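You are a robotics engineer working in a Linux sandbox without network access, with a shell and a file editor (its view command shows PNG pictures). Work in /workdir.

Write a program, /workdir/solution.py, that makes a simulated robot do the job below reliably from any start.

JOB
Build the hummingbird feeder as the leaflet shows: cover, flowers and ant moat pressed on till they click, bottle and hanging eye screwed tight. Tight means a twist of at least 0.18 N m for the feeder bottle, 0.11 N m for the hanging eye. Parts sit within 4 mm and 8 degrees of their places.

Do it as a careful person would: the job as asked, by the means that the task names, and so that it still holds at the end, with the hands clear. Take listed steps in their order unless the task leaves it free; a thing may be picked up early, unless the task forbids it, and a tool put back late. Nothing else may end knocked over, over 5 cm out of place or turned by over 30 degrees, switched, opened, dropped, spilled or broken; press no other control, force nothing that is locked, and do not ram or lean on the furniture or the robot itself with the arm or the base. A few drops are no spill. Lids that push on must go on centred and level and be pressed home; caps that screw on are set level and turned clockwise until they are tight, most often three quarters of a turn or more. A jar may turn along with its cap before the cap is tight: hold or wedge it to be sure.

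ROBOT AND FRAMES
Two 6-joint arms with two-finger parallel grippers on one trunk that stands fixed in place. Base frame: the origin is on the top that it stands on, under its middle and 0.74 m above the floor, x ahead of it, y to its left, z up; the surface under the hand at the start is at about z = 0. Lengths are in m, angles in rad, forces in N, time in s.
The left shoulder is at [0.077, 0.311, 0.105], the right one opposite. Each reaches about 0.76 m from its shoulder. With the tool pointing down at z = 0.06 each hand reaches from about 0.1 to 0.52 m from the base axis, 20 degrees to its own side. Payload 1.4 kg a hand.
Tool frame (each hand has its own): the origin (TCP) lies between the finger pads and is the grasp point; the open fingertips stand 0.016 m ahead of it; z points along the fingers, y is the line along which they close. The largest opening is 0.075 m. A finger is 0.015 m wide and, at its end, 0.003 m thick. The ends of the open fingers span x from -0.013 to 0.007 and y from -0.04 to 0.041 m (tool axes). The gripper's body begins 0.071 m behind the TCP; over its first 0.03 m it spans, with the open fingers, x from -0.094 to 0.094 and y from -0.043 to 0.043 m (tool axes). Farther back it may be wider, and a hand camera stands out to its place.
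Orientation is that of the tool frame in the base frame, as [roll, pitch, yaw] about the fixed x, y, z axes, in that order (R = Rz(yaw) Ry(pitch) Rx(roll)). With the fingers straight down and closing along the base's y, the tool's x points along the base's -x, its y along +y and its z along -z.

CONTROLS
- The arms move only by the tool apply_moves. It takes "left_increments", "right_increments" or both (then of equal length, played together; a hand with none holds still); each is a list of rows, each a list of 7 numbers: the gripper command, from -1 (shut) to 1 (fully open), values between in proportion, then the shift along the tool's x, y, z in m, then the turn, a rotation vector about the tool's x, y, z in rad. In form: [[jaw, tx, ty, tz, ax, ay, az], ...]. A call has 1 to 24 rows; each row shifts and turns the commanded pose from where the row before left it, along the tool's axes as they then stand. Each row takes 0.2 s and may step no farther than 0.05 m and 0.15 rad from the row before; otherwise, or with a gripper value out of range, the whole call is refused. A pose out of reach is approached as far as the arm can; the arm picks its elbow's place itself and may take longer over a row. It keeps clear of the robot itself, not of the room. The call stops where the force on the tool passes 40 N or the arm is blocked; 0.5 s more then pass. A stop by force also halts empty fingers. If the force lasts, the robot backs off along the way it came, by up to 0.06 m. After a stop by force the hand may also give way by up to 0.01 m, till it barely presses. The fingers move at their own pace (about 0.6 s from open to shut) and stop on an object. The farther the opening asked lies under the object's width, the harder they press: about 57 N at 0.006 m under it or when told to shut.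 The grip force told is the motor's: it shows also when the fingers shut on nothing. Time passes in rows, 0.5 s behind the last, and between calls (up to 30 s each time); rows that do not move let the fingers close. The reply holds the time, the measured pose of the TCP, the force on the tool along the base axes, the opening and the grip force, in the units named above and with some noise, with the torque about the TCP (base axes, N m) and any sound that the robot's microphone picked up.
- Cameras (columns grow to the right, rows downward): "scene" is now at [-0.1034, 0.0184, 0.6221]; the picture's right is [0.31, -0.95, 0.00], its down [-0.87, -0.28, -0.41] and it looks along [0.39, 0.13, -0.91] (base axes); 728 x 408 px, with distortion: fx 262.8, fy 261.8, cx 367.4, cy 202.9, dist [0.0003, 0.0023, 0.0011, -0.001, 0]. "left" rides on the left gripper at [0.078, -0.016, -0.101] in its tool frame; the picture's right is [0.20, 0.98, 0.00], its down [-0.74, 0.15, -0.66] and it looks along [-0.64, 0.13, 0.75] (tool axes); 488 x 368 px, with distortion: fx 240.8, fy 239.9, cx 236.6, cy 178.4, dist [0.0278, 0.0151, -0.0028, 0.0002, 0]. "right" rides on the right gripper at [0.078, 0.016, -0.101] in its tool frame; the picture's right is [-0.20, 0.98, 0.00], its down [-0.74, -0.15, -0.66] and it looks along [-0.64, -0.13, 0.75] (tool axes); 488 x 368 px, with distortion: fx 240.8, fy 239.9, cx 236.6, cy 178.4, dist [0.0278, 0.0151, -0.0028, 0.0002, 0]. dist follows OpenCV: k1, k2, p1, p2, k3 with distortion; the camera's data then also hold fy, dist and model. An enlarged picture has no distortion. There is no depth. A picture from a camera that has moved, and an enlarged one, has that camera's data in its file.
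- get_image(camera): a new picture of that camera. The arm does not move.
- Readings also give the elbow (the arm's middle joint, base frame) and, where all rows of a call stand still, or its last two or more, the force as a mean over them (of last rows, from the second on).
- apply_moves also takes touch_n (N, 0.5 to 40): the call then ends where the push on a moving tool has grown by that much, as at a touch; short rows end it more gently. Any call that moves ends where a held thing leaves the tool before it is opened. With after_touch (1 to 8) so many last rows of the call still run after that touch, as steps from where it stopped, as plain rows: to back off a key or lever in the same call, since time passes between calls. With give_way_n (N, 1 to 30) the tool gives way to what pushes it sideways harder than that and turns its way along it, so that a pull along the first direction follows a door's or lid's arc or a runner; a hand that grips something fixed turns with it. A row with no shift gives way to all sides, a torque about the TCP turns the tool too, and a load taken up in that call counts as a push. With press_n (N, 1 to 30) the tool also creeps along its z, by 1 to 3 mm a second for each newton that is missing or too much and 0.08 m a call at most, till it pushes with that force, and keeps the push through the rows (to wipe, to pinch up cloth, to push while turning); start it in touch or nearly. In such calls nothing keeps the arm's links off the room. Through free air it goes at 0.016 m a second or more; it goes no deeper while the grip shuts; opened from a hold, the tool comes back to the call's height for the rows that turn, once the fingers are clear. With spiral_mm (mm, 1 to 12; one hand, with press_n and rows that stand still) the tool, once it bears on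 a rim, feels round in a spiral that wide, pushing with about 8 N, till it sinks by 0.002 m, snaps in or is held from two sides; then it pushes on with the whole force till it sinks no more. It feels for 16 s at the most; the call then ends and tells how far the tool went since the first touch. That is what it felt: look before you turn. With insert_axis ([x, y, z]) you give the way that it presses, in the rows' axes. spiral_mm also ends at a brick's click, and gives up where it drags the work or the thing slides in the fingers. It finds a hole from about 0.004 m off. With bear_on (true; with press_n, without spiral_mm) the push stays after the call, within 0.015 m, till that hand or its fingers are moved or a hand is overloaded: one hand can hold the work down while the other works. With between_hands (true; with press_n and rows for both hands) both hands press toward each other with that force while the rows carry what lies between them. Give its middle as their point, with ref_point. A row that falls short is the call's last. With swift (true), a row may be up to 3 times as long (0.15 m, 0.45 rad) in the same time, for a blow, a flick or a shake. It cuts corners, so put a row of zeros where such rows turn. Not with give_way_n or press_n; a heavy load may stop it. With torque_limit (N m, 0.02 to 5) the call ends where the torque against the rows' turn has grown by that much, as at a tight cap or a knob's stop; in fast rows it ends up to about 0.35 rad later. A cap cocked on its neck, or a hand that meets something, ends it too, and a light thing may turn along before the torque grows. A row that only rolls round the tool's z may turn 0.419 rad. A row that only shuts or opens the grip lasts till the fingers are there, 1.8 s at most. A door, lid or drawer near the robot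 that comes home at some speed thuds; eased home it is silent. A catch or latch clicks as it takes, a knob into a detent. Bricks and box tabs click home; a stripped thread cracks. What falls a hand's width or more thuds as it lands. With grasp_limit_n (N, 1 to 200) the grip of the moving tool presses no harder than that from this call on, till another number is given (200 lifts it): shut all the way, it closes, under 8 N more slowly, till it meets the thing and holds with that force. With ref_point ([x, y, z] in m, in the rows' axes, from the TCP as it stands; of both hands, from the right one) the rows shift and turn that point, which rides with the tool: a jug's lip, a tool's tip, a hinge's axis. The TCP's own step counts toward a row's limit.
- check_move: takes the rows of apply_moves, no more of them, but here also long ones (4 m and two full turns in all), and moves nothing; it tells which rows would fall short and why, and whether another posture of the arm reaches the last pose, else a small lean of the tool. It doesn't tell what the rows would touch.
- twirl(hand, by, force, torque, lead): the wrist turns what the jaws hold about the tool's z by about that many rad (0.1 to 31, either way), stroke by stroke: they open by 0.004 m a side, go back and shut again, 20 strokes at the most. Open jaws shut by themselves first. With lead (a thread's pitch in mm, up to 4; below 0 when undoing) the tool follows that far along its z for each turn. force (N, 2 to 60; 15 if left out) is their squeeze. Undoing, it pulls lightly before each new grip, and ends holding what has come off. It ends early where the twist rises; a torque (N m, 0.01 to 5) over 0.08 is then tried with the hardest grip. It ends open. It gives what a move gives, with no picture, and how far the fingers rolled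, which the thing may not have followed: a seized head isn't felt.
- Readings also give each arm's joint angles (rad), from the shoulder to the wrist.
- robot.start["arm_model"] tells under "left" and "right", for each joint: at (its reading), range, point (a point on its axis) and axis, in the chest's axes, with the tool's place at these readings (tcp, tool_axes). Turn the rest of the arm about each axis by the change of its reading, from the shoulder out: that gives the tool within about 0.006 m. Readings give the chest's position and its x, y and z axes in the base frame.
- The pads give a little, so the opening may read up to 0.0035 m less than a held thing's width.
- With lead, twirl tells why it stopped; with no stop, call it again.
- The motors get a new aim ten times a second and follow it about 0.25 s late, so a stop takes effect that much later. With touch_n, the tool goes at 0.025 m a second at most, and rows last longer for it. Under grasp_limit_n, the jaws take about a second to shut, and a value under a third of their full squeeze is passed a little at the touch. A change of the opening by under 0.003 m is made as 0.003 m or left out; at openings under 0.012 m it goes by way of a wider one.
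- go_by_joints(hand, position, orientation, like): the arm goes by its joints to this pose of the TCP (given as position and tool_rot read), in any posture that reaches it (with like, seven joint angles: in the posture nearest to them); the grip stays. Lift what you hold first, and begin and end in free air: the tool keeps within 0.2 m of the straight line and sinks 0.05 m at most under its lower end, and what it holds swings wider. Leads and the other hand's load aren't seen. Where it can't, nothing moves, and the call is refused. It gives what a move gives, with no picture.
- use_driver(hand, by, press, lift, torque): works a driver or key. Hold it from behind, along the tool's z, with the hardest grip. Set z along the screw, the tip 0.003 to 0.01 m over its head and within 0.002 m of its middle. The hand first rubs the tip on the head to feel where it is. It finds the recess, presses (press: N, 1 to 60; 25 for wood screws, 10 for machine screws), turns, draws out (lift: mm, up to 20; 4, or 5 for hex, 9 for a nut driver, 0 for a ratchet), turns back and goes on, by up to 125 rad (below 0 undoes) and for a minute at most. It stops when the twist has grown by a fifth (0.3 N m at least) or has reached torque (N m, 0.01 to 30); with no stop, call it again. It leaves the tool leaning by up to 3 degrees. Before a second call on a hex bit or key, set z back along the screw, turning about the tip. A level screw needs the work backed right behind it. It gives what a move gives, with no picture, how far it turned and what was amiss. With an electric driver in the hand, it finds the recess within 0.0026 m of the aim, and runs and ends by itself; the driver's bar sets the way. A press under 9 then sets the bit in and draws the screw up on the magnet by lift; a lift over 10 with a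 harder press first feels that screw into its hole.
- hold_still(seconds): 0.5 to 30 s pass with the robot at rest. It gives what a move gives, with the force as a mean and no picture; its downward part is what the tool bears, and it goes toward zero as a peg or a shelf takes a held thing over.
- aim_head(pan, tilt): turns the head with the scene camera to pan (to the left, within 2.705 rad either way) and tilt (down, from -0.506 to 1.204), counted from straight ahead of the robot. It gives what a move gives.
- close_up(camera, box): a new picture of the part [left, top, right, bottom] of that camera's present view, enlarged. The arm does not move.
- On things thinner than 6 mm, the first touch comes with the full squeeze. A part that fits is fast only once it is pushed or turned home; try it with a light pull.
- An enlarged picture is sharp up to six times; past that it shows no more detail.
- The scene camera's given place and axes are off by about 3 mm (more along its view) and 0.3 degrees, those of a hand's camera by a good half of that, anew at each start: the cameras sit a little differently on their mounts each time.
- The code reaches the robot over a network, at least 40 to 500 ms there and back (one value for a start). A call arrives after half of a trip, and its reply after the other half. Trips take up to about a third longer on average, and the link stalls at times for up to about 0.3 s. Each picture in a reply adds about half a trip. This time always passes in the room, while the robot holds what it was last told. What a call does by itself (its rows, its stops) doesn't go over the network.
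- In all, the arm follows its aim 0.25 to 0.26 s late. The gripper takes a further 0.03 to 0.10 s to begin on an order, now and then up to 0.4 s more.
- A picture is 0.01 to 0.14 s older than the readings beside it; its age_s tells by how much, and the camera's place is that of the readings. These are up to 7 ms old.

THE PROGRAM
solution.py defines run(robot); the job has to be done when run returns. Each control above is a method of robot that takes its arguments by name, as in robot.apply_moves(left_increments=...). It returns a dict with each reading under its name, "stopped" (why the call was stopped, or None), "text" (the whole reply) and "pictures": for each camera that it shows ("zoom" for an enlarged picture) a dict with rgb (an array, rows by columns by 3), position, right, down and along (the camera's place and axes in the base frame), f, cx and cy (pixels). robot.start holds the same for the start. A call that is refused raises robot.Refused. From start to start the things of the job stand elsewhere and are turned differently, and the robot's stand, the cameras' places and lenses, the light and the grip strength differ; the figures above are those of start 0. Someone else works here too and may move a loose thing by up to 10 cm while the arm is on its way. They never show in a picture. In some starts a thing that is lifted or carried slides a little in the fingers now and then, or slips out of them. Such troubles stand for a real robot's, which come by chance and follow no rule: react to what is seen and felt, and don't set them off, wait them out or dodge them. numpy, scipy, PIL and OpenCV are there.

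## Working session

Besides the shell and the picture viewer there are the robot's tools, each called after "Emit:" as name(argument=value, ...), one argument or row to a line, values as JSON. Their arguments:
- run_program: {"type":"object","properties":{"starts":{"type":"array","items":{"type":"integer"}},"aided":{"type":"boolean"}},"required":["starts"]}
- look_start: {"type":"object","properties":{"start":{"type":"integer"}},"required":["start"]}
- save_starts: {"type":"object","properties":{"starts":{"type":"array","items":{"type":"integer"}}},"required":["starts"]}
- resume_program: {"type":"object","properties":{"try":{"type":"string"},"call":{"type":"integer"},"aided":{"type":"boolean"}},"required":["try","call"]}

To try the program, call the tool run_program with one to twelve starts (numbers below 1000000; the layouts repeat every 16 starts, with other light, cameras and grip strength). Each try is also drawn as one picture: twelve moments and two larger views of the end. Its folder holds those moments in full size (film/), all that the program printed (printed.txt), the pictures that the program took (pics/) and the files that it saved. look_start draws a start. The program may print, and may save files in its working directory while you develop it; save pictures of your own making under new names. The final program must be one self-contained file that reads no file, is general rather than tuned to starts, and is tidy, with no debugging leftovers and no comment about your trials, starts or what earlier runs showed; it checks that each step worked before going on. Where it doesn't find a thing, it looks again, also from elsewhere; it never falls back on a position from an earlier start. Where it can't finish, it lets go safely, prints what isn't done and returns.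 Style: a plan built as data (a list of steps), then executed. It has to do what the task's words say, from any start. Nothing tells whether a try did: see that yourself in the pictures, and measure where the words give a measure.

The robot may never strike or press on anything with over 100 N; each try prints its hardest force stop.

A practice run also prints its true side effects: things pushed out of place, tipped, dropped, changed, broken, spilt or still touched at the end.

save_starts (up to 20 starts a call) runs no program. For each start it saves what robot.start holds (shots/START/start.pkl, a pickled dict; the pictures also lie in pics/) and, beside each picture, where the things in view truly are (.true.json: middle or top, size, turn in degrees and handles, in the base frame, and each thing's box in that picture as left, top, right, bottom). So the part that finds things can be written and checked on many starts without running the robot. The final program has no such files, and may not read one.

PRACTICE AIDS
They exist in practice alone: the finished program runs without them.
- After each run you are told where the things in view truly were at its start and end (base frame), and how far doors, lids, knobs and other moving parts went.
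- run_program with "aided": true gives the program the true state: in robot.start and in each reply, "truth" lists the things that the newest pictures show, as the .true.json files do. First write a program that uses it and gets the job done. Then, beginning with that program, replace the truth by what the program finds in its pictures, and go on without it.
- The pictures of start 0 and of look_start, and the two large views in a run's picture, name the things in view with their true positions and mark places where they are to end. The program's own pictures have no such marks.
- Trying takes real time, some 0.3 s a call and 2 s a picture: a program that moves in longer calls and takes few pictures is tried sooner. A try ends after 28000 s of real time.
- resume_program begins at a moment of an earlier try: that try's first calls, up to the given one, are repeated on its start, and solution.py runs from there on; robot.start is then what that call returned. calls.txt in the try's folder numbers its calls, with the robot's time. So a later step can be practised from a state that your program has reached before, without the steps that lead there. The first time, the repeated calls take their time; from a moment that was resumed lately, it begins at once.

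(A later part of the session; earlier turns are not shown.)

```bash
cd /workdir && ls && wc -l src/*.py dev/*.py && cat src/a_geometry.py
```

```text
dev
mont.py
pics
runs
shots
solution.py
src
start0
tmp
  263 src/a_geometry.py
  152 src/b_parts.py
  189 src/c_vision.py
  136 src/d_belief.py
  222 src/e_arm.py
  166 src/f_sight.py
  171 src/g_motion.py
   77 src/h_setup.py
   52 dev/ba.py
   10 dev/data.py
   68 dev/dev.py
    8 dev/ed.py
   31 dev/kin0.py
   76 dev/models0.py
   51 dev/rig0.py
   12 dev/tr.py
   24 dev/viz.py
 1708 total
import itertools
from dataclasses import dataclass, field
from functools import lru_cache

import cv2
import numpy as np
from scipy.optimize import least_squares
from scipy.spatial import ConvexHull
from scipy.spatial.transform import Rotation

MM = 0.001
DEG = np.pi / 180
UP = np.array([0.0, 0.0, 1.0])


# --------------------------------------------------------------------------------------
# Rigid motions
# --------------------------------------------------------------------------------------

def rot(vector):
    return cv2.Rodrigues(np.asarray(vector, float))[0]


def rotvec(matrix):
    return Rotation.from_matrix(matrix[:3, :3]).as_rotvec()


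def pose(place=(0, 0, 0), turn=None):
    T = np.eye(4)
    T[:3, 3] = place
    if turn is not None:
        T[:3, :3] = turn[:3, :3] if np.ndim(turn) == 2 else rot(turn)
    return T


def spin(angle):
    return pose(turn=[0, 0, angle])


def inv(T):
    return pose(-T[:3, :3].T @ T[:3, 3], T[:3, :3].T)


def apply(T, points):
    return np.asarray(points, float) @ T[:3, :3].T + T[:3, 3]


def nudge(T, step):
    """T shifted by step[:3] and turned about its own origin by step[3:], in its parent's axes."""
    return pose(T[:3, 3] + step[:3], rot(step[3:]) @ T[:3, :3])


def gap(A, B):
    """The step for which nudge(A, step) is B."""
    return np.r_[B[:3, 3] - A[:3, 3], rotvec(B[:3, :3] @ A[:3, :3].T)]


def raised(T, height):
    return pose(UP * height) @ T


def skew(v):
    return np.array([[0, -v[2], v[1]], [v[2], 0, -v[0]], [-v[1], v[0], 0.0]])


def norm(v):
    return np.linalg.norm(v, axis=-1)


def unit(v):
    v = np.asarray(v, float)
    return v / np.maximum(norm(v), 1e-12)[..., None]


def wrap(angle, period=2 * np.pi):
    return (angle + period / 2) % period - period / 2


def heading(T):
    return np.arctan2(T[1, 0] - T[0, 1], T[0, 0] + T[1, 1])


def lean(T):
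    return np.arccos(np.clip(T[2, 2], -1, 1))


def around(count, phase=0.0):
    a = phase + 2 * np.pi * np.arange(count) / count
    return np.c_[np.cos(a), np.sin(a), np.zeros(count)]


def grid(reach, step):
    ticks = np.arange(-round(reach / step), round(reach / step) + 1) * step
    return np.array(list(itertools.product(ticks, ticks, [0.0])))


def line_to(A, B, step):
    """Poses along the straight way from A to B, at most a step (m) apart."""
    whole = gap(A, B)
    count = int(max(norm(whole[:3]), 0.2 * norm(whole[3:])) / step) + 1
    return np.array([nudge(A, whole * (k + 1) / count) for k in range(count)])


# --------------------------------------------------------------------------------------
# Shapes: the edges that a thing shows, and the solids that hide edges behind them
# --------------------------------------------------------------------------------------

class Shape:
    """Built in millimetres, used in metres. An edge sample is a point, its tangent, the normals
    of the two faces that meet there, the radius of its rounding, whether it is a crease and
    whether it has the shape's colour."""

    def __init__(self, colour=None, spacing=1.0):
        self.colour = colour
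        self.spacing = spacing
        self.edges = np.zeros((0, 15))
        self.lathes = []
        self.triangles = np.zeros((0, 3, 3))

    def _add(self, frame, points, tangent, first, second, rounding, crease):
        R = frame[:3, :3]
        columns = [apply(frame, points) * MM]
        columns += [np.broadcast_to(v, points.shape) @ R.T for v in (tangent, first, second)]
        columns += [np.full((len(points), 1), float(v)) for v in (rounding * MM, crease, bool(self.colour))]
        self.edges = np.vstack([self.edges, np.hstack(columns)])
        low, high = self.edges[:, :3].min(0), self.edges[:, :3].max(0)
        self.centre = (low + high) / 2
        self.plain = self.edges[:, 14].all()
        self.radius = (norm(self.edges[:, :3] - self.centre) + self.edges[:, 12]).max()

    def line(self, a, b, first, second, rounding=0.0, crease=True, frame=np.eye(4)):
        a, b = np.asarray(a, float), np.asarray(b, float)
        count = int(norm(b - a) / self.spacing + 0.713)
        if count:
            along = (np.arange(count)[:, None] + 0.5) / count
            self._add(frame, a + along * (b - a), unit(b - a), first, second, rounding, crease)
        return self

    def circle(self, radius, z, first=(0, 1), second=(0, 1), crease=True, frame=np.eye(4)):
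        out = around(int(2 * np.pi * radius / self.spacing) + 6)
        self._add(frame, out * radius + UP * z, np.cross(UP, out), out * first[0] + UP * first[1],
                  out * second[0] + UP * second[1], 0, crease)
        return self

    def lathe(self, profile, opaque=True, frame=np.eye(4)):
        """A solid of revolution; the (radius, z) profile runs anticlockwise."""
        corners = np.array(profile, float)
        ends = np.roll(corners, -1, 0)
        normals = unit((ends - corners)[:, ::-1] * [1, -1])
        out, before, after = around(120), around(120, -np.pi / 120), around(120, np.pi / 120)
        for i, (a, b, n) in enumerate(zip(corners, ends, normals)):
            if a[0] > 0:
                self.circle(*a, normals[i - 1], n, normals[i - 1] @ n < 0.85, frame)
            count = int(abs(b[1] - a[1]) / self.spacing + 0.213)
            for k in range(count if a[0] + b[0] > 0 else 0):
                r, z = a + (b - a) * (k + 0.5) / count
                self._add(frame, out * r + UP * z, UP * n[0] - out * n[1],
                          before * n[0] + UP * n[1], after * n[0] + UP * n[1], 0, False)
        if opaque:
            self.lathes.append((inv(pose(frame[:3, 3] * MM, frame)), corners * MM, ends * MM))
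        return self

    def loft(self, rings, rounding=0.0, frame=np.eye(4), opaque=True, creased=True):
        """A solid through anticlockwise rings of corners, lowest first, grown by its rounding."""
        rings = np.array(rings, float)
        creased = creased and not rounding
        for k, (low, high) in enumerate(zip(rings, rings[1:])):
            normals = unit(np.cross(np.roll(low, -1, 0) - low, high - low))
            for i, n in enumerate(normals):
                j = (i + 1) % len(low)
                if k == 0:
                    self.line(low[i], low[j], n, -UP, rounding, creased, frame)
                if k == len(rings) - 2:
                    self.line(high[i], high[j], n, UP, rounding, creased, frame)
                crease = creased and normals[i - 1] @ n < 0.5
                self.line(low[i], high[i], normals[i - 1], n, rounding, crease, frame)
            if opaque:
                self.hull(np.vstack([low, high]), frame)
        return self

    def prism(self, outline, bottom, top, rounding=0.0, frame=np.eye(4), opaque=True):
        return self.loft([[(x, y, z) for x, y in outline] for z in (bottom, top)], rounding, frame, opaque)

    def rod(self, a, b, radius, across):
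        """A round bar; across is any direction square to it."""
        sides = around(4)[:, :2] @ [across, unit(np.cross(np.subtract(b, a), across))]
        for i in range(4):
            self.line(a, b, sides[i - 1], sides[i], radius, False)
        corners = around(8)[:, :2] @ sides[:2] * radius * 0.97
        return self.hull(np.vstack([corners + a, corners + b])) if radius > 1 else self

    def box(self, x, y, z, rounding=0.0, frame=np.eye(4)):
        (x0, x1), (y0, y1), (z0, z1) = [(min(v) + rounding, max(v) - rounding) for v in (x, y, z)]
        self.prism([(x0, y0), (x1, y0), (x1, y1), (x0, y1)], z0, z1, rounding, frame, opaque=False)
        return self.block(*[(min(v) + 0.3 * rounding, max(v) - 0.3 * rounding) for v in (x, y, z)], frame)

    def block(self, x, y, z, frame=np.eye(4)):
        return self.hull(list(itertools.product(x, y, z)), frame)

    def hull(self, points, frame=np.eye(4)):
        """A convex solid that hides things but has no edges of its own."""
        points = apply(frame, points) * MM
        self.triangles = np.vstack([self.triangles, points[ConvexHull(points).simplices]])
        return self

    def outline(self, eye, rows=None):
        """The edges that face an eye: their rows, points, tangents, outward directions and
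        whether they lie on the silhouette."""
        e = self.edges
        sight = eye - e[:, :3]
        front1, front2 = (e[:, 6:9] * sight).sum(1) > 0, (e[:, 9:12] * sight).sum(1) > 0
        limb = front1 != front2
        if rows is None:
            rows = np.flatnonzero(limb | ((e[:, 13] > 0) & front1))
        e, limb = e[rows], limb[rows]
        out = unit(e[:, 6:9] + e[:, 9:12])
        side = unit(np.cross(e[:, 3:6], sight[rows]))
        side *= np.sign((side * out).sum(1))[:, None]
        out = np.where(limb[:, None], side, out)
        return rows, e[:, :3] + out * e[:, 12:13], e[:, 3:6], out, limb

    def hides(self, eye, points):
        """Whether the solids lie between the eye and each point."""
        hidden = np.zeros(len(points), bool)
        ray = points - eye
        reach = np.clip(ray @ (self.centre - eye) / (ray * ray).sum(1), 0, 1)
        near = np.flatnonzero(norm(eye + ray * reach[:, None] - self.centre) < self.radius + 2 * MM)
        if not len(near):
            return hidden
        with np.errstate(divide="ignore", invalid="ignore"):
            for frame, a, b in self.lathes:
                hidden[near] |= self._meets_lathe(apply(frame, eye), ray[near] @ frame[:3, :3].T, a, b)
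            if len(self.triangles):
                hidden[near] |= self._meets_triangles(eye, ray[near])
        return hidden

    @staticmethod
    def _meets_lathe(eye, ray, starts, ends):
        dd, de, ee = (ray[:, :2] ** 2).sum(1), ray[:, :2] @ eye[:2], eye[:2] @ eye[:2]
        met = np.zeros(len(ray), bool)
        for (r0, z0), (r1, z1) in zip(starts, ends):
            if abs(z1 - z0) < 1e-5:
                t = (z0 - eye[2]) / ray[:, 2]
                rr = ee + 2 * t * de + t * t * dd
                met |= (t > 0) & (t < 1) & ((rr - r0 * r0) * (rr - r1 * r1) < 0)
            elif r0 + r1 > 0:
                slope = (r1 - r0) / (z1 - z0)
                u, v = r0 + slope * (eye[2] - z0), slope * ray[:, 2]
                a, b = dd - v * v, de - u * v
                root = np.sqrt(b * b - a * (ee - u * u))
                for t in ((-b - root) / a, (-b + root) / a):
                    z = eye[2] + t * ray[:, 2]
                    met |= (t > 0) & (t < 1) & ((z - z0) * (z - z1) < 0)
        return met

    def _meets_triangles(self, eye, ray):
        a = self.triangles[:, 0]
        e1, e2, s = self.triangles[:, 1] - a, self.triangles[:, 2] - a, eye - a
        n = np.cross(e1, e2)
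        det = -ray @ n.T
        u, v, t = ray @ np.cross(e2, s).T / det, ray @ np.cross(s, e1).T / det, (s * n).sum(1) / det
        return ((u >= 0) & (v >= 0) & (u + v <= 1) & (t > 0) & (t < 1)).any(1)
```

```bash
cd /workdir && cat src/b_parts.py src/d_belief.py
```

```text
from a_geometry import *  # BUILD


# --------------------------------------------------------------------------------------
# The feeder's parts and the gripper (millimetres; a part's origin is the middle of its lower mating end)
# --------------------------------------------------------------------------------------

FINGERTIP = 16 * MM
WIDEST = 75 * MM
DOWN = pose(turn=np.diag([-1.0, 1.0, -1.0]))
FINGER_SECTIONS = [(-60, -66, 7.6, 3.5, 28), (-41.3, -53, 7.3, 2.2, 19.2),  # z, x from, to, y from, to
                   (-12.1, -29, 6.6, 0.4, 7.4), (16, -5.95, 5.95, 0, 2.6)]


@lru_cache(maxsize=16)
def gripper_shape(opening):
    shape = Shape()
    for side in (1, -1):
        rings = []
        for z, x0, x1, inner, outer in FINGER_SECTIONS:
            y0, y1 = sorted(side * (opening / MM / 2 + y) for y in (inner, outer))
            rings.append([(x0, y0, z), (x1, y0, z), (x1, y1, z), (x0, y1, z)])
        shape.loft(rings, creased=False)
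    shape.box((-95, 10), (-60, 60), (-110, -63))
    shape.edges = shape.edges[shape.edges[:, 2] > -38 * MM]
    return shape


def dish_shape():
    shape = Shape("red", 1.2).lathe([(0, 0.9), (58, 0.9), (58, 28), (55.8, 28), (55, 27.2), (55, 4),
                                     (8.95, 4), (8.95, 16), (6.95, 18), (0, 18)])
    half = np.array([(55, -12.4), (69.8, -12.4), (69.8, -3.4), (66.2, -3.4), (66.2, -7.4), (59.2, -7.4)])
    for frame in (spin(k * np.pi / 2) for k in range(4)):
        shape.box((55, 78), (-12.35, 12.35), (0, 11.75), frame=frame)
        shape.prism(np.vstack([half, half[::-1] * [1, -1]]), 11.75, 24.85, frame=frame, opaque=False)
        for side in (np.array([1, 1]), np.array([-1, -1])):
            shape.block((55, 69.8), side * (7.4, 12.4), (0, 24.85), frame)
            shape.block((66.2, 69.8), side * (3.4, 12.4), (0, 24.85), frame)
            shape.block((57, 79), side * (12, 28), (-1, 8), frame)
    return shape


def valve_shape():
    return Shape(None, 0.8).lathe([(9.35, 0), (27, 0), (27, 3.9), (14, 3.9), (14, 18), (10.1, 18), (9.35, 17.2)])


def perch_shape():
    shape = Shape("green", 0.7).box((29.1, 35.9), (-22, 22), (0, 9.8), 1.7)
    return shape.box((0, 31.5), (-2.7, 2.7), (0, 9.7), 0.1).box((-2.9, 2.9), (-6.95, 6.95), (0, 9.8), 0.6)


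def cover_shape():
    shape = Shape("red").lathe([(9, 7), (51, 7), (51, 0), (54.5, 0), (54.5, 7), (66.5, 7), (66.5, 10), (21, 10),
                                (21, 28), (16.2, 28), (15.2, 27), (15.2, 10.7), (9, 10.7)])
    for port in around(4, np.pi / 4) * 42:
        shape.circle(5.1, 10, frame=pose(port))
    return shape


def flower_shape():
    petals = around(48)[:, :2] * (12.4 + 1.6 * around(8)[np.arange(48) % 8, :1])
    shape = Shape("yellow", 0.7).lathe([(0, 0), (4.7, 0), (4.7, 8.5), (7.5, 8.5), (7.5, 17), (0, 17)])
    shape.prism(petals, 17, 19, opaque=False)
    for k in range(0, 24, 8):
        shape.hull([(*petals[k + i], z) for i in (-4, -2, 0, 2, 4, 20, 22, 24, 26, 28) for z in (17, 19)])
    return shape


def ring_shape():
    return Shape("black", 0.6).lathe([(9, 0), (14.5, 0), (14.5, 4), (9, 4)])


def bottle_shape():
    shape = Shape().lathe([(0, 0), (14.75, 0), (14.75, 21.7), (27.2, 35.4), (28, 42), (28, 87.5), (25.6, 92.4),
                           (12.6, 98.1), (5.9, 98.1), (5.9, 108.3), (5.2, 109), (0, 109)])
    shape.edges[norm(shape.edges[:, :2]) > 17 * MM, 13] = 0
    shape.colour = "red"
    for z, side in itertools.product((48.9, 65.05, 81.2), (1, -1)):
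        shape.circle(28.4, z + 0.7 * side, (1, 0.02 * side), (-1, 0.02 * side), crease=False)
    return shape


def moat_shape():
    return Shape("green", 0.8).lathe([(6, 0), (12.5, 0), (12.5, 14), (25, 14), (25, 33), (22, 33), (22, 16), (9, 16),
                                      (9, 33.5), (4.3, 33.5), (4.3, 20), (0, 20), (0, 12), (6, 12)])


def eye_shape():
    shape = Shape("gold", 0.7).lathe([(0, 0), (4, 0), (4, 10), (8, 10), (8, 14.1), (0, 14.1)])
    loop = around(12)[:, [0, 2, 1]] * 13.3 + UP * 28.5
    for a, b in zip(loop, np.roll(loop, -1, 0)):
        shape.rod(a, b, 2.85, np.array([0.0, 1.0, 0.0]))
    return shape


BOARD_TOP = 14 * MM
BOARD = Shape(spacing=20).box((-60, 60), (-60, 60), (0, BOARD_TOP / MM - 0.3))


@dataclass
class Grip:
    """A way to hold a part: the middle of the contact, the width there, how far the fingertips
    reach past it, the lowest that they may go, and the hand's headings in the part's frame."""
    middle: tuple
    width: float
    depth: float
    lowest: float
    headings: tuple = (0.0,)
    for_fitting: bool = True

    def hand(self, turn, slant):
        """The hand's pose in the part's frame; a slant points the fingers away from the camera."""
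        dip = self.middle[2] - self.depth * np.cos(slant) - 6 * abs(np.sin(slant))
        middle = (np.array(self.middle) + UP * max(0.0, self.lowest - dip)) * MM
        return pose(middle) @ spin(turn) @ DOWN @ pose(turn=[0, -slant, 0]) @ pose(UP * (self.depth * MM - FINGERTIP))


@dataclass
class Kind:
    """folds: its rotational symmetry (0 for round). rest: its height where it is laid out.
    bulk: upright cylinders (x, y, radius, top) that enclose it. entry: how far it sinks from
    first meeting its seat. squeeze: the grip force for it, in newtons."""
    name: str
    count: int
    shape: Shape
    folds: int
    rest: float
    bulk: list
    grips: list = field(default_factory=list)
    entry: float = 0.0
    squeeze: float = 200.0

    def turns(self):
        """The turns about its axis that leave it looking the same."""
        count = self.folds or 24
        return np.arange(count) * 2 * np.pi / count


KINDS = {kind.name: kind for kind in [
    Kind("dish", 1, dish_shape(), 4, 6, [(0, 0, 58, 28)] + [(x, y, 16, 25) for x, y, _ in around(4) * 58]),
    Kind("cover", 1, cover_shape(), 4, 0, [(0, 0, 66.5, 10), (0, 0, 21, 28)],
         [Grip((0, 0, 21), 42, 8, 12.5, tuple(np.arange(6) * np.pi / 12))], entry=7),
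    Kind("moat", 1, moat_shape(), 0, 0, [(0, 0, 25, 33)], [Grip((0, 0, 24), 50, 9, 12)], entry=10),
    Kind("valve", 1, valve_shape(), 0, 0, [(0, 0, 27, 4), (0, 0, 14, 18)], [Grip((0, 0, 13), 28, 7, 6)], entry=14),
    Kind("bottle", 1, bottle_shape(), 0, 4, [(0, 0, 28.5, 98), (0, 0, 6, 109)], [Grip((0, 0, 68), 56, 12, 45)], entry=13),
    Kind("perch", 4, perch_shape(), 1, 0, [(0, 0, 8, 10), (17, 0, 8, 10), (32, -12, 10, 10), (32, 12, 10, 10)],
         [Grip((32.5, 11, 5), 6.8, 4, 1, (np.pi / 2,)), Grip((32.5, -11, 5), 6.8, 4, 1, (-np.pi / 2,)),
          Grip((19.5, 0, 5), 5.4, 4, 1, (np.pi,), False), Grip((12.5, 0, 5), 5.4, 4, 1, (0.0,), False)], entry=13),
    Kind("flower", 4, flower_shape(), 6, 6, [(0, 0, 14, 19)], [Grip((0, 0, 18), 24, 5, 11)], entry=8.5),
    Kind("ring", 1, ring_shape(), 0, 21, [(0, 0, 14.5, 4)], [Grip((0, 0, 3), 29, 2, 1)], entry=17, squeeze=5),
    Kind("eye", 1, eye_shape(), 2, 4, [(0, 0, 16.5, 45)], [Grip((0, 0, 32), 5.7, 12, 15)], entry=10),
]}
from b_parts import *  # BUILD
from c_vision import *  # BUILD


# --------------------------------------------------------------------------------------
# What is believed: one Kalman filter over the errors of arms and cameras and the parts' poses
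# --------------------------------------------------------------------------------------

def deviations(across, up, tilt, turn):
    """Standard deviations of a pose, given in millimetres and degrees."""
    return np.array([across * MM, across * MM, up * MM, tilt * DEG, tilt * DEG, turn * DEG])


def twists(origin, axes):
    """Maps a small shift and turn about origin, in the given axes, to a twist about the base's origin."""
    return np.block([[axes, skew(origin) @ axes], [np.zeros((3, 3)), axes]])


class Belief:
    def __init__(self):
        self.mean = np.zeros(0)
        self.covariance = np.zeros((0, 0))

    def add(self, spread):
        slot = slice(len(self.mean), len(self.mean) + len(spread))
        self.mean = np.pad(self.mean, (0, len(spread)))
        self.covariance = np.pad(self.covariance, (0, len(spread)))
        self.fade(slot, 0.0, spread)
        return slot

    def fade(self, slot, kept, spread):
        """Let some quantities drift back toward zero with the given spread; kept 0 forgets them."""
        self.mean[slot] *= kept
        self.covariance[slot] *= kept
        self.covariance[:, slot] *= kept
        self.covariance[slot, slot] += np.diag(np.square(spread)) * (1 - kept ** 2)

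    def state(self):
        return self.mean.copy(), self.covariance.copy()

    def restore(self, state):
        self.mean, self.covariance = (v.copy() for v in state)


class Frame:
    """An uncertain pose that rides on a parent frame, or on the base if the parent is None."""

    def __init__(self, belief, parent, nominal, spread):
        self.belief, self.parent, self.nominal = belief, parent, nominal
        self.slot = belief.add(spread)

    @property
    def local(self):
        return nudge(self.nominal, self.belief.mean[self.slot])

    @property
    def carrier(self):
        return self.parent.pose if self.parent else np.eye(4)

    @property
    def pose(self):
        return self.carrier @ self.local

    def motion(self):
        """The frame's twist for a change in each believed quantity."""
        M = self.parent.motion() if self.parent else np.zeros((6, len(self.belief.mean)))
        M[:, self.slot] += twists(self.pose[:3, 3], self.carrier[:3, :3])
        return M

    def seen_from(self, other):
        """Its pose in another frame, and how that changes with each believed quantity."""
        mine = self.pose
        base, moved = (other.pose, other.motion()) if other else (np.eye(4), 0)
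        return inv(base) @ mine, np.linalg.solve(twists(mine[:3, 3], base[:3, :3]), self.motion() - moved)

    def spread_from(self, other):
        H = self.seen_from(other)[1]
        return H @ self.belief.covariance @ H.T

    def place(self, parent, local, spread):
        self.parent, self.nominal = parent, local
        self.belief.fade(self.slot, 0.0, spread)

    def loosen(self, spread):
        self.belief.covariance[self.slot, self.slot] += np.diag(np.square(spread))

    def attach(self, parent):
        """Ride on another frame from now on."""
        self.nominal, H = self.seen_from(parent)
        self.parent = parent
        self.belief.mean[self.slot] = 0
        self.belief.covariance[self.slot] = H @ self.belief.covariance
        self.belief.covariance[:, self.slot] = self.belief.covariance @ H.T

    def observe(self, camera, fit, noise):
        """Take in a fit of this frame's pose in a camera; returns how surprising it was."""
        belief, before = self.belief, self.belief.mean
        for _ in range(3):
            T, H = self.seen_from(camera)
            shared = belief.covariance @ H.T
            spread = H @ shared + noise
            blend = np.linalg.inv(np.eye(6) + fit.information @ spread)
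            force = blend @ (fit.information @ (gap(T, fit.pose) + H @ (belief.mean - before)) + fit.pull)
            belief.mean = before + shared @ force
        left = belief.covariance - shared @ blend @ fit.information @ shared.T
        belief.covariance = (left + left.T) / 2
        return force @ spread @ force


class Thing(Frame):
    """A part. It is loose while it rides on the base, and else held or fitted."""

    def __init__(self, belief, kind):
        super().__init__(belief, None, np.eye(4), np.ones(6))
        self.name = kind.name
        self.found = False
        self.fitted = False

    @property
    def kind(self):
        return KINDS[self.name]

    @property
    def centre(self):
        return apply(self.pose, self.kind.shape.centre)

    def bulk(self, T=None):
        """Upright cylinders (x, y, radius, top) around it, in the base frame."""
        T = self.pose if T is None else T
        if lean(T) > 10 * DEG:
            points = apply(T, self.kind.shape.edges[::7, :3])
            middle = apply(T, self.kind.shape.centre)[:2]
            return np.array([[*middle, norm(points[:, :2] - middle).max(), points[:, 2].max()]])
        bulk = np.array(self.kind.bulk) * MM
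        tops = apply(T, bulk[:, [0, 1, 3]])
        return np.c_[tops[:, :2], bulk[:, 2], tops[:, 2]]
```

```bash
cd /workdir && cat src/e_arm.py src/f_sight.py
```

```text
from d_belief import *  # BUILD


# --------------------------------------------------------------------------------------
# An arm: its kinematics, the errors of its readings, and moves that allow for joint friction
# --------------------------------------------------------------------------------------

LINKS = np.array([(0, 0, 0), (0.02, 0, 0.105), (0, 0, 0.264), (0, 0, 0.2523), (0, 0, 0.074), (0, 0, 0)])
JOINT_AXES = np.eye(3)[[2, 1, 1, 1, 0, 2]]
WRIST_TO_TCP = pose([0.044, 0, 0.1663])
JOINT_RANGES = np.array([(-2.55, 2.55), (-0.85, 2.059), (0.3, 2.814), (-1.296, 1.776), (-1.3, 1.3), (-2.059, 2.059)])
STIFFNESS = np.array([80.0, 80, 80, 10, 10, 10])
MASSES = [(1, 1.2, (0, 0, 0.132)), (2, 0.85, (0, 0, 0.126)), (3, 0.5, (0, 0, 0.044)), (5, 1.0, (0.004, 0, 0.056))]
USUAL_WEIGHT = np.array([0, -6.3, -4.7, 0, 0, 0])
USUAL_DRAG = np.array([[0] * 6, [0] * 6, [9, 20, 15, 13, 16, 16], [0, 3, 3, 0, 0, 0]]) / 1000
SLIP_STEP = 0.006  # a joint sticks, so it cannot be moved by less than this (rad)


class Failure(Exception):
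    """A part of the job did not work out."""


def link_frames(base, joints):
    """The frames of the six links and of the tool, for joint angles of any leading shape."""
    joints = np.asarray(joints, float)
    frames, T = [], base
    for i, (shift, axis) in enumerate(zip(LINKS, JOINT_AXES)):
        K, angle = np.pad(skew(axis), (0, 1)), joints[..., i, None, None]
        T = T @ (pose(shift) + np.sin(angle) * K + (1 - np.cos(angle)) * (K @ K))
        frames.append(T)
    return np.stack(frames + [T @ WRIST_TO_TCP], -3)


def joint_motions(frames, point):
    """How a point on the tool shifts, and the tool turns, with each joint."""
    axes = np.einsum("jab,jb->ja", frames[:6, :3, :3], JOINT_AXES)
    return np.vstack([np.cross(axes, point - frames[:6, :3, 3]).T, axes.T])


def leeway(joints):
    """How far the joints are from the nearest end of their ranges."""
    return np.minimum(joints - JOINT_RANGES[:, 0], JOINT_RANGES[:, 1] - joints).min(-1)


def camera_pose(data):
    axes = np.array([data["right"], data["down"], data["along"]], float).T
    return pose(data["position"], Rotation.from_matrix(axes).as_matrix())


class Camera(Frame):
    def __init__(self, belief, parent, nominal, spread, name, data):
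        super().__init__(belief, parent, nominal, spread)
        self.name, self.f = name, float(data["f"])
        self.middle = np.array([data["cx"], data["cy"]], float)
        self.size = np.array(np.shape(data["rgb"])[1::-1], float)

    def pixels(self, points):
        seen = apply(inv(self.pose), points)
        return seen[..., :2] / np.maximum(seen[..., 2:], 0.01) * self.f + self.middle

    def box(self, points):
        """The smallest box of the picture's proportions that shows the points and is still sharp."""
        pixels = np.clip(self.pixels(points), 0, self.size)
        half = self.size / 2 * np.clip((np.ptp(pixels, axis=0) / self.size).max() * 1.04, 1 / 6, 1)
        middle = np.clip((pixels.min(0) + pixels.max(0)) / 2, half, self.size - half)
        return [int(round(v)) for v in (*(middle - half), *(middle + half))]


class Arm(Frame):
    """The arm's own frame is the end of its linkage. Joint angles are "read" as the motors tell
    them; a "posture" is the joint angles at which a perfect arm has its hand where this one truly is."""

    STRAY = deviations(0.6, 0.6, 0.17, 0.17)

    def __init__(self, belief, name, start):
        self.name = name
        self.base = pose([*np.add(start["arm_model"][name]["point"][0], start["chest position"])[:2], 0])
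        self.reading = self.solve(self.read_pose(start))
        self.drag = USUAL_DRAG.copy()
        self.doubt = np.diag(np.repeat([0, 0.004, 0.002, 0.004, 0.0015], 6)) ** 2
        self.lose_aim()
        self.opening = self.jaw = float(start[name + "_grip_width"])
        self.load = None
        self.taken_up = np.zeros(6)
        self.errors = belief.add(np.r_[[0.03] * 6, 0, 0.002, 0.002, 0.003, 0.003, 0.003, [0.0015] * 6])
        super().__init__(belief, Frame(belief, None, self.base, deviations(2, 2, 0.7, 0.2)), None, self.STRAY)
        self.hand = Frame(belief, self, np.eye(4), deviations(3, 4, 0.7, 0.7))
        data = start["pictures"][name]
        mount = inv(self.read_pose(start)) @ camera_pose(data)
        self.camera = Camera(belief, self.hand, mount, deviations(2, 2.5, 0.2, 0.2), name, data)

    def read_pose(self, reply):
        return pose(reply[self.name + "_position"], Rotation.from_euler("xyz", reply[self.name + "_tool_rot"]).as_matrix())

    def lose_aim(self):
        """The robot's commanded pose is unknown, except that it is near the reading."""
        frames = link_frames(self.base, self.reading)
        J = joint_motions(frames, np.zeros(3))
        self.aim = self.reading.copy()
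        self.doubt[:6] = self.doubt[:, :6] = 0
        self.doubt[:6, :6] = J @ J.T * 0.012 ** 2

    def weight(self, reading):
        """The torque of gravity on each joint."""
        frames, weight = link_frames(self.base, reading), np.zeros(6)
        for link, mass, point in MASSES:
            weight[:link + 1] += 9.81 * mass * joint_motions(frames, apply(frames[link], point))[2, :link + 1]
        return weight

    def drag_terms(self, reading):
        weight = self.weight(reading)
        return np.array([np.ones(6), weight - USUAL_WEIGHT, np.ones(6), np.abs(weight) - np.abs(USUAL_WEIGHT)])

    def droop_and_friction(self, reading):
        """How far each joint hangs behind its aim, and how far friction holds it back either way.
        Both grow with the weight on the joint."""
        parts = self.drag * self.drag_terms(reading)
        return parts[0] + parts[1], np.clip(parts[2] + parts[3], 0.005, 0.05)

    @property
    def strain(self):
        """How hard each motor pulls, as a share of its joint's friction."""
        droop, friction = self.droop_and_friction(self.reading)
        return (self.aim - droop - self.reading) / friction

    def take_reading(self, reply):
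        reading = self.solve(self.read_pose(reply))
        self.belief.fade(self.slot, np.exp(-0.04 - norm(reading - self.reading) / 1.5), self.STRAY)
        self.reading, self.opening = reading, float(reply[self.name + "_grip_width"])
        self.taken_up = np.tanh(2 * self.strain)
        self.force = np.array(reply.get(self.name + "_mean force", reply[self.name + "_ft_force"]), float)
        self.moment = np.array(reply[self.name + "_moment"], float)

    def tool(self, joints):
        return link_frames(self.base, joints)[..., 6, :, :]

    def solve(self, T):
        """The joint angles for tool poses of any leading shape; out of reach they are out of range."""
        x, y, z = np.moveaxis((T @ inv(WRIST_TO_TCP))[..., :3, 3] - self.base[:3, 3], -1, 0)
        swing = np.arctan2(y, x)
        cos, sin = np.cos(swing)[..., None], np.sin(swing)[..., None]
        ahead, aside = cos * T[..., 0, :3] + sin * T[..., 1, :3], cos * T[..., 1, :3] - sin * T[..., 0, :3]
        pitch = np.arctan2(ahead[..., 2], T[..., 2, 2]) % (2 * np.pi)
        upper, fore, wrist = LINKS[2:5, 2]
        out, up = np.hypot(x, y) - LINKS[1, 0] - wrist * np.sin(pitch), z - LINKS[1, 2] - wrist * np.cos(pitch)
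        elbow = np.arccos(np.clip((out ** 2 + up ** 2 - upper ** 2 - fore ** 2) / (2 * upper * fore), -1, 1))
        shoulder = np.arctan2(out, up) - np.arctan2(fore * np.sin(elbow), upper + fore * np.cos(elbow))
        return np.stack([swing, shoulder, elbow, pitch - shoulder - elbow, -np.arcsin(np.clip(aside[..., 2], -1, 1)),
                         np.arctan2(aside[..., 0], aside[..., 1])], -1)

    def error_terms(self, reading):
        """Each joint is off by a constant, by a sag under gravity and by its backlash."""
        return np.hstack([np.eye(6), np.diag(self.weight(reading)), -np.diag(self.taken_up)])

    def true_joints(self, reading):
        return reading + self.error_terms(reading) @ self.belief.mean[self.errors]

    def local_at(self, reading):
        return nudge(link_frames(np.eye(4), self.true_joints(reading))[6], self.belief.mean[self.slot])

    @property
    def local(self):
        return self.local_at(self.reading)

    def jacobian(self, point):
        return joint_motions(link_frames(self.carrier, self.true_joints(self.reading)), point)

    def motion(self):
        M = super().motion()
        M[:, self.errors] = self.jacobian(np.zeros(3)) @ self.error_terms(self.reading)
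        return M

    @property
    def posture(self):
        return self.solve(self.hand.pose)

    def readings_for(self, postures):
        readings, offset = [], self.reading - self.posture
        for posture in postures:
            for _ in range(3):
                reached = self.solve(self.carrier @ self.local_at(posture + offset) @ self.hand.local)
                offset = np.clip(offset + posture - reached, -0.2, 0.2)
            readings.append(posture + offset)
        return np.array(readings)

    def aims_along(self, readings):
        """Aims that lead each joint along a path by as much as its friction holds it back, and
        then ease off; also the strain and the reading to be expected at the path's end."""
        strain, backlash, aims = np.clip(self.strain, -0.6, 0.6), self.belief.mean[self.errors][12:], []
        for before, after in zip([self.reading, *readings], readings):
            droop, friction = self.droop_and_friction(after)
            previous, strain = strain, np.clip(strain + 800 * (after - before), -1, 1)
            if np.abs(strain - previous).max() > 0.8 and (not aims or np.abs(after - before).max() < 0.02):
                aims.append(before + droop + 0.8 * strain * friction)
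            expected = after + backlash * (np.tanh(2 * strain) - self.taken_up)
            aims.append(expected + droop + strain * friction)
        return aims + [aims[-1], aims[-1], aims[-1] - 0.4 * strain * friction], strain, expected

    def rows(self, aims):
        """Rows for apply_moves that take the commanded pose through the aims."""
        rows, T = [], self.tool(self.aim)
        for aim in np.clip(aims, JOINT_RANGES[:, 0], JOINT_RANGES[:, 1]):
            whole = gap(T, self.tool(aim))
            count = int(max(norm(whole[:3]) / 0.044, norm(whole[3:]) / 0.135, np.abs(aim - self.aim).max() / 0.14)) + 1
            for following in self.tool(np.linspace(self.aim, aim, count + 1)[1:]):
                step, T = inv(T) @ following, following
                rows.append([float(v) for v in (np.clip(2 * self.jaw / WIDEST - 1, -1, 1), *step[:3, 3], *rotvec(step))])
            self.aim = aim
        return rows

    def learn(self, readings, strain, expected):
        """After a move through free air, correct the commanded pose, the droop and the friction."""
        moved = ((readings[-1] - readings[-6:]) * strain > SLIP_STEP).any(0) & (np.abs(strain) == 1)
        to_joints = np.linalg.inv(joint_motions(link_frames(self.base, self.aim), np.zeros(3)))
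        terms = self.drag_terms(self.reading) * [np.ones(6), np.ones(6), strain, strain]
        H = np.hstack([-to_joints, *map(np.diag, terms)])[moved]
        way = 0.1 + norm(np.diff(readings, axis=0)).sum()
        self.doubt += np.diag(np.repeat([0, 0.0012, 0, 0.0008, 0], 6)) ** 2 * way
        gain = self.doubt @ H.T @ np.linalg.inv(H @ self.doubt @ H.T + np.eye(len(H)) * 0.002 ** 2)
        change = gain @ np.clip(expected - self.reading, -0.03, 0.03)[moved]
        self.doubt -= gain @ H @ self.doubt
        self.aim, self.drag = self.aim + to_joints @ change[:6], self.drag + change[6:].reshape(4, 6)
from e_arm import *  # BUILD


# --------------------------------------------------------------------------------------
# Looking: finding the parts and measuring where they are
# --------------------------------------------------------------------------------------

SURE = 0.55  # the share of a shape's edges that a picture must bear out
PATCH = 0.1
PATCHES = [np.array([x, y, 0]) for x in (0.08, 0.28, 0.48, 0.68) for y in (-0.3, 0.1, 0.5)]


class Sight:
    def __init__(self, robot):
        self.robot = robot
        self.random = np.random.default_rng(0)
        self.belief = Belief()
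        self.arms = [Arm(self.belief, name, robot.start) for name in ("left", "right")]
        self.things = [Thing(self.belief, kind) for kind in KINDS.values() for _ in range(kind.count)]
        data = robot.start["pictures"]["scene"]
        head = Frame(self.belief, None, camera_pose(data), np.zeros(6))
        self.scene = Camera(self.belief, head, np.eye(4), deviations(3, 5, 0.3, 0.3), "scene", data)

    def all(self, name):
        return [thing for thing in self.things if thing.name == name]

    def snap(self, camera, points):
        data = self.robot.close_up(camera=camera.name, box=camera.box(points))["pictures"]["zoom"]
        if camera is self.scene:
            camera.parent.nominal = camera_pose(data)
        return Picture(data)

    def snap_thing(self, camera, thing):
        margin = 3 * MM + 2.5 * np.sqrt(np.trace(thing.spread_from(camera)[:2, :2]) / 2)
        points = apply(thing.pose, thing.kind.shape.edges[::5, :3])
        return self.snap(camera, np.vstack([points + way for way in around(4) @ camera.pose[:3, :3].T * margin]))

    def blockers(self, camera, thing):
        back = inv(camera.pose)
        others = [(other.kind.shape, back @ other.pose) for other in self.things if other.found and other is not thing]
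        if thing.kind.entry and not thing.parent and 2 * MM < thing.pose[2, 3] < BOARD_TOP:
            others.append((BOARD, back @ pose([*thing.pose[:2, 3], 0])))
        return others + [(gripper_shape(round(arm.opening, 4)), back @ arm.hand.pose) for arm in self.arms]

    def best_fit(self, picture, shape, expected, spread, blockers, tries):
        """The best of several fits that begin at different likely poses."""
        reach = 3 * np.sqrt(np.linalg.eigvalsh(spread[:2, :2])[1])
        wide = 2 * spread + np.diag(deviations(0.3, 0.5, 0.3, 0.3) ** 2)
        close = reach * picture.f / expected[2, 3] < 12
        best = picture.fit(shape, expected, wide, blockers, 0.0 if close else reach)
        for _ in range(tries):
            if best.support > 0.8:
                break
            start = nudge(expected, self.random.multivariate_normal(np.zeros(6), wide / 2))
            fit = picture.fit(shape, expected, wide, blockers, 1.3 * reach + MM, start)
            fit = picture.fit(shape, expected, wide, blockers, start=fit.pose)
            if np.abs(gap(fit.pose, best.pose)[:3]).max() < 0.3 * MM and fit.support > SURE:
                return fit
            best = max(best, fit, key=lambda f: f.support * f.count ** 0.3)
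        return best

    def take_in(self, picture, camera, frame, shape, fit):
        """Update the belief with a fit; one that comes as a surprise means that the thing has moved."""
        sight, pixel = fit.pose[:3, 3], fit.pose[2, 3] / picture.f
        coarse = 0.3 * pixel / shape.radius
        noise = np.diag([0.3 * pixel] * 3 + [1.5 * coarse] * 3) ** 2
        noise[:3, :3] += np.outer(sight, sight) * coarse ** 2
        before = self.belief.state()
        surprise = frame.observe(camera, fit, noise)
        if surprise > 30:
            self.belief.restore(before)
            frame.loosen(deviations(1, 1, 1, 1) * np.sqrt(surprise / 30))
            frame.observe(camera, fit, noise)
        return surprise

    def look(self, camera, thing, tries=3):
        """Measure a thing where it is expected; tells whether it was seen there."""
        picture = self.snap_thing(camera, thing)
        expected, spread = thing.seen_from(camera)[0], thing.spread_from(camera)
        fit = self.best_fit(picture, thing.kind.shape, expected, spread, self.blockers(camera, thing), tries)
        seen = fit.support > SURE and fit.count > 30
        surprise = 0  # DEV
        if seen:
            surprise = self.take_in(picture, camera, thing, thing.kind.shape, fit)
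        DEV.looked(self, picture, camera, thing, expected, fit, surprise)  # DEV
        return seen

    def look_around(self, camera, thing):
        """As look, but also for a thing that has shifted or tipped a little."""
        if self.look(camera, thing):
            return True
        before = self.belief.state()
        for spread in (deviations(2, 2, 4, 4), deviations(6, 5, 12, 12)):
            thing.loosen(spread)
            if self.look(camera, thing, tries=8):
                return True
        self.belief.restore(before)
        return False

    def look_at_fingers(self, arm):
        """Measure how the camera sits on its hand."""
        shape = gripper_shape(round(arm.opening, 4))
        picture = self.snap(arm.camera, apply(arm.hand.pose, shape.edges[:, :3] + UP * 10 * MM))
        fit = self.best_fit(picture, shape, inv(arm.camera.local), arm.hand.spread_from(arm.camera), (), 4)
        if fit.support > 0.7:
            self.take_in(picture, arm.camera, arm.hand, shape, fit)
        DEV.note("fingers", arm.name, fit.support, self.belief.mean[arm.camera.slot] / MM)  # DEV
        return fit.support > 0.7

    def candidates(self, picture, kind, middle, reach, step, turn_step):
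        """Scores and poses at which a kind of thing may stand upright near a place in the scene picture."""
        back, places = inv(self.scene.pose), grid(reach, step)
        T = pose([*middle[:2], kind.rest * MM])
        if kind.shape.plain:
            width = int(2 * kind.shape.radius * picture.f / (back @ T)[2, 3]) + 1
            share = cv2.blur(picture.colour(kind.shape.colour), (width, width))
            middles = picture.project(apply(back @ T, places + UP * kind.shape.centre[2]))
            places = places[picture.sample(share, middles[None])[0] > 0.08]
        found, board = [], [(BOARD, back @ pose([*middle[:2], 0]))] if kind.entry and kind.rest else []
        for turn in np.arange(0, 2 * np.pi / kind.folds - 1e-6, turn_step) if kind.folds else [0.0]:
            if len(places):
                turned = T @ spin(turn) @ pose(-kind.shape.centre * [1, 1, 0])
                score = picture.scores(kind.shape, back @ turned, places @ back[:3, :3].T, step, board)
                for _ in range(kind.count + 1):
                    best = score.argmax()
                    found.append((score[best], pose(places[best]) @ turned))
                    score = np.where(norm(places - places[best]) < kind.shape.radius, 0, score)
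        return sorted(found, key=lambda item: -item[0])

    def confirm(self, thing, place, spread):
        """Look closely whether a thing stands at a place in the scene picture; returns picture and fit."""
        kind = thing.kind
        picture = self.snap(self.scene, place + around(8) @ self.scene.pose[:3, :3].T * (kind.shape.radius + 15 * MM))
        fits = []
        for _, T in self.candidates(picture, kind, place, 8 * MM, MM, 7.5 * DEG)[:3]:
            thing.place(None, T, spread)
            fits.append((picture.fit(kind.shape, thing.seen_from(self.scene)[0], thing.spread_from(self.scene),
                                     self.blockers(self.scene, thing)), T))
        return picture, max(fits, key=lambda item: item[0].support, default=None)

    def search(self, names, spread):
        """Search the table with the scene camera for the things of these names that are not found."""
        wanted = [KINDS[name] for name in names if any(not thing.found for thing in self.all(name))]
        found = {kind.name: [] for kind in wanted}
        for middle in PATCHES:
            halves = middle + around(2, np.pi / 2) * PATCH
            picture = self.snap(self.scene, np.vstack([half + around(8) * (PATCH + 0.09) for half in halves]))
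            for kind, half in itertools.product(wanted, halves):
                found[kind.name] += self.candidates(picture, kind, half, PATCH, 2.5 * MM, 15 * DEG)
        for kind in wanted:
            tried = []
            for score, T in sorted(found[kind.name], key=lambda item: -item[0]):
                missing = [thing for thing in self.all(kind.name) if not thing.found]
                if not missing or score < 0.12 or len(tried) > kind.count + 5:
                    break
                place = apply(T, kind.shape.centre)
                taken = tried + [thing.centre for thing in self.things if thing.found]
                if all(norm((place - other)[:2]) > 20 * MM for other in taken):
                    tried.append(place)
                    picture, best = self.confirm(missing[0], place, spread)
                    DEV.note("candidate", kind.name, score, place / MM, best and best[0].support, best and best[0].count)  # DEV
                    if best and best[0].support > SURE:
                        missing[0].place(None, best[1], spread)
                        missing[0].found = True
                        self.take_in(picture, self.scene, missing[0], kind.shape, best[0])
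                    if best: DEV.looked(self, picture, self.scene, missing[0], best[0].pose, best[0], 0)  # DEV
```

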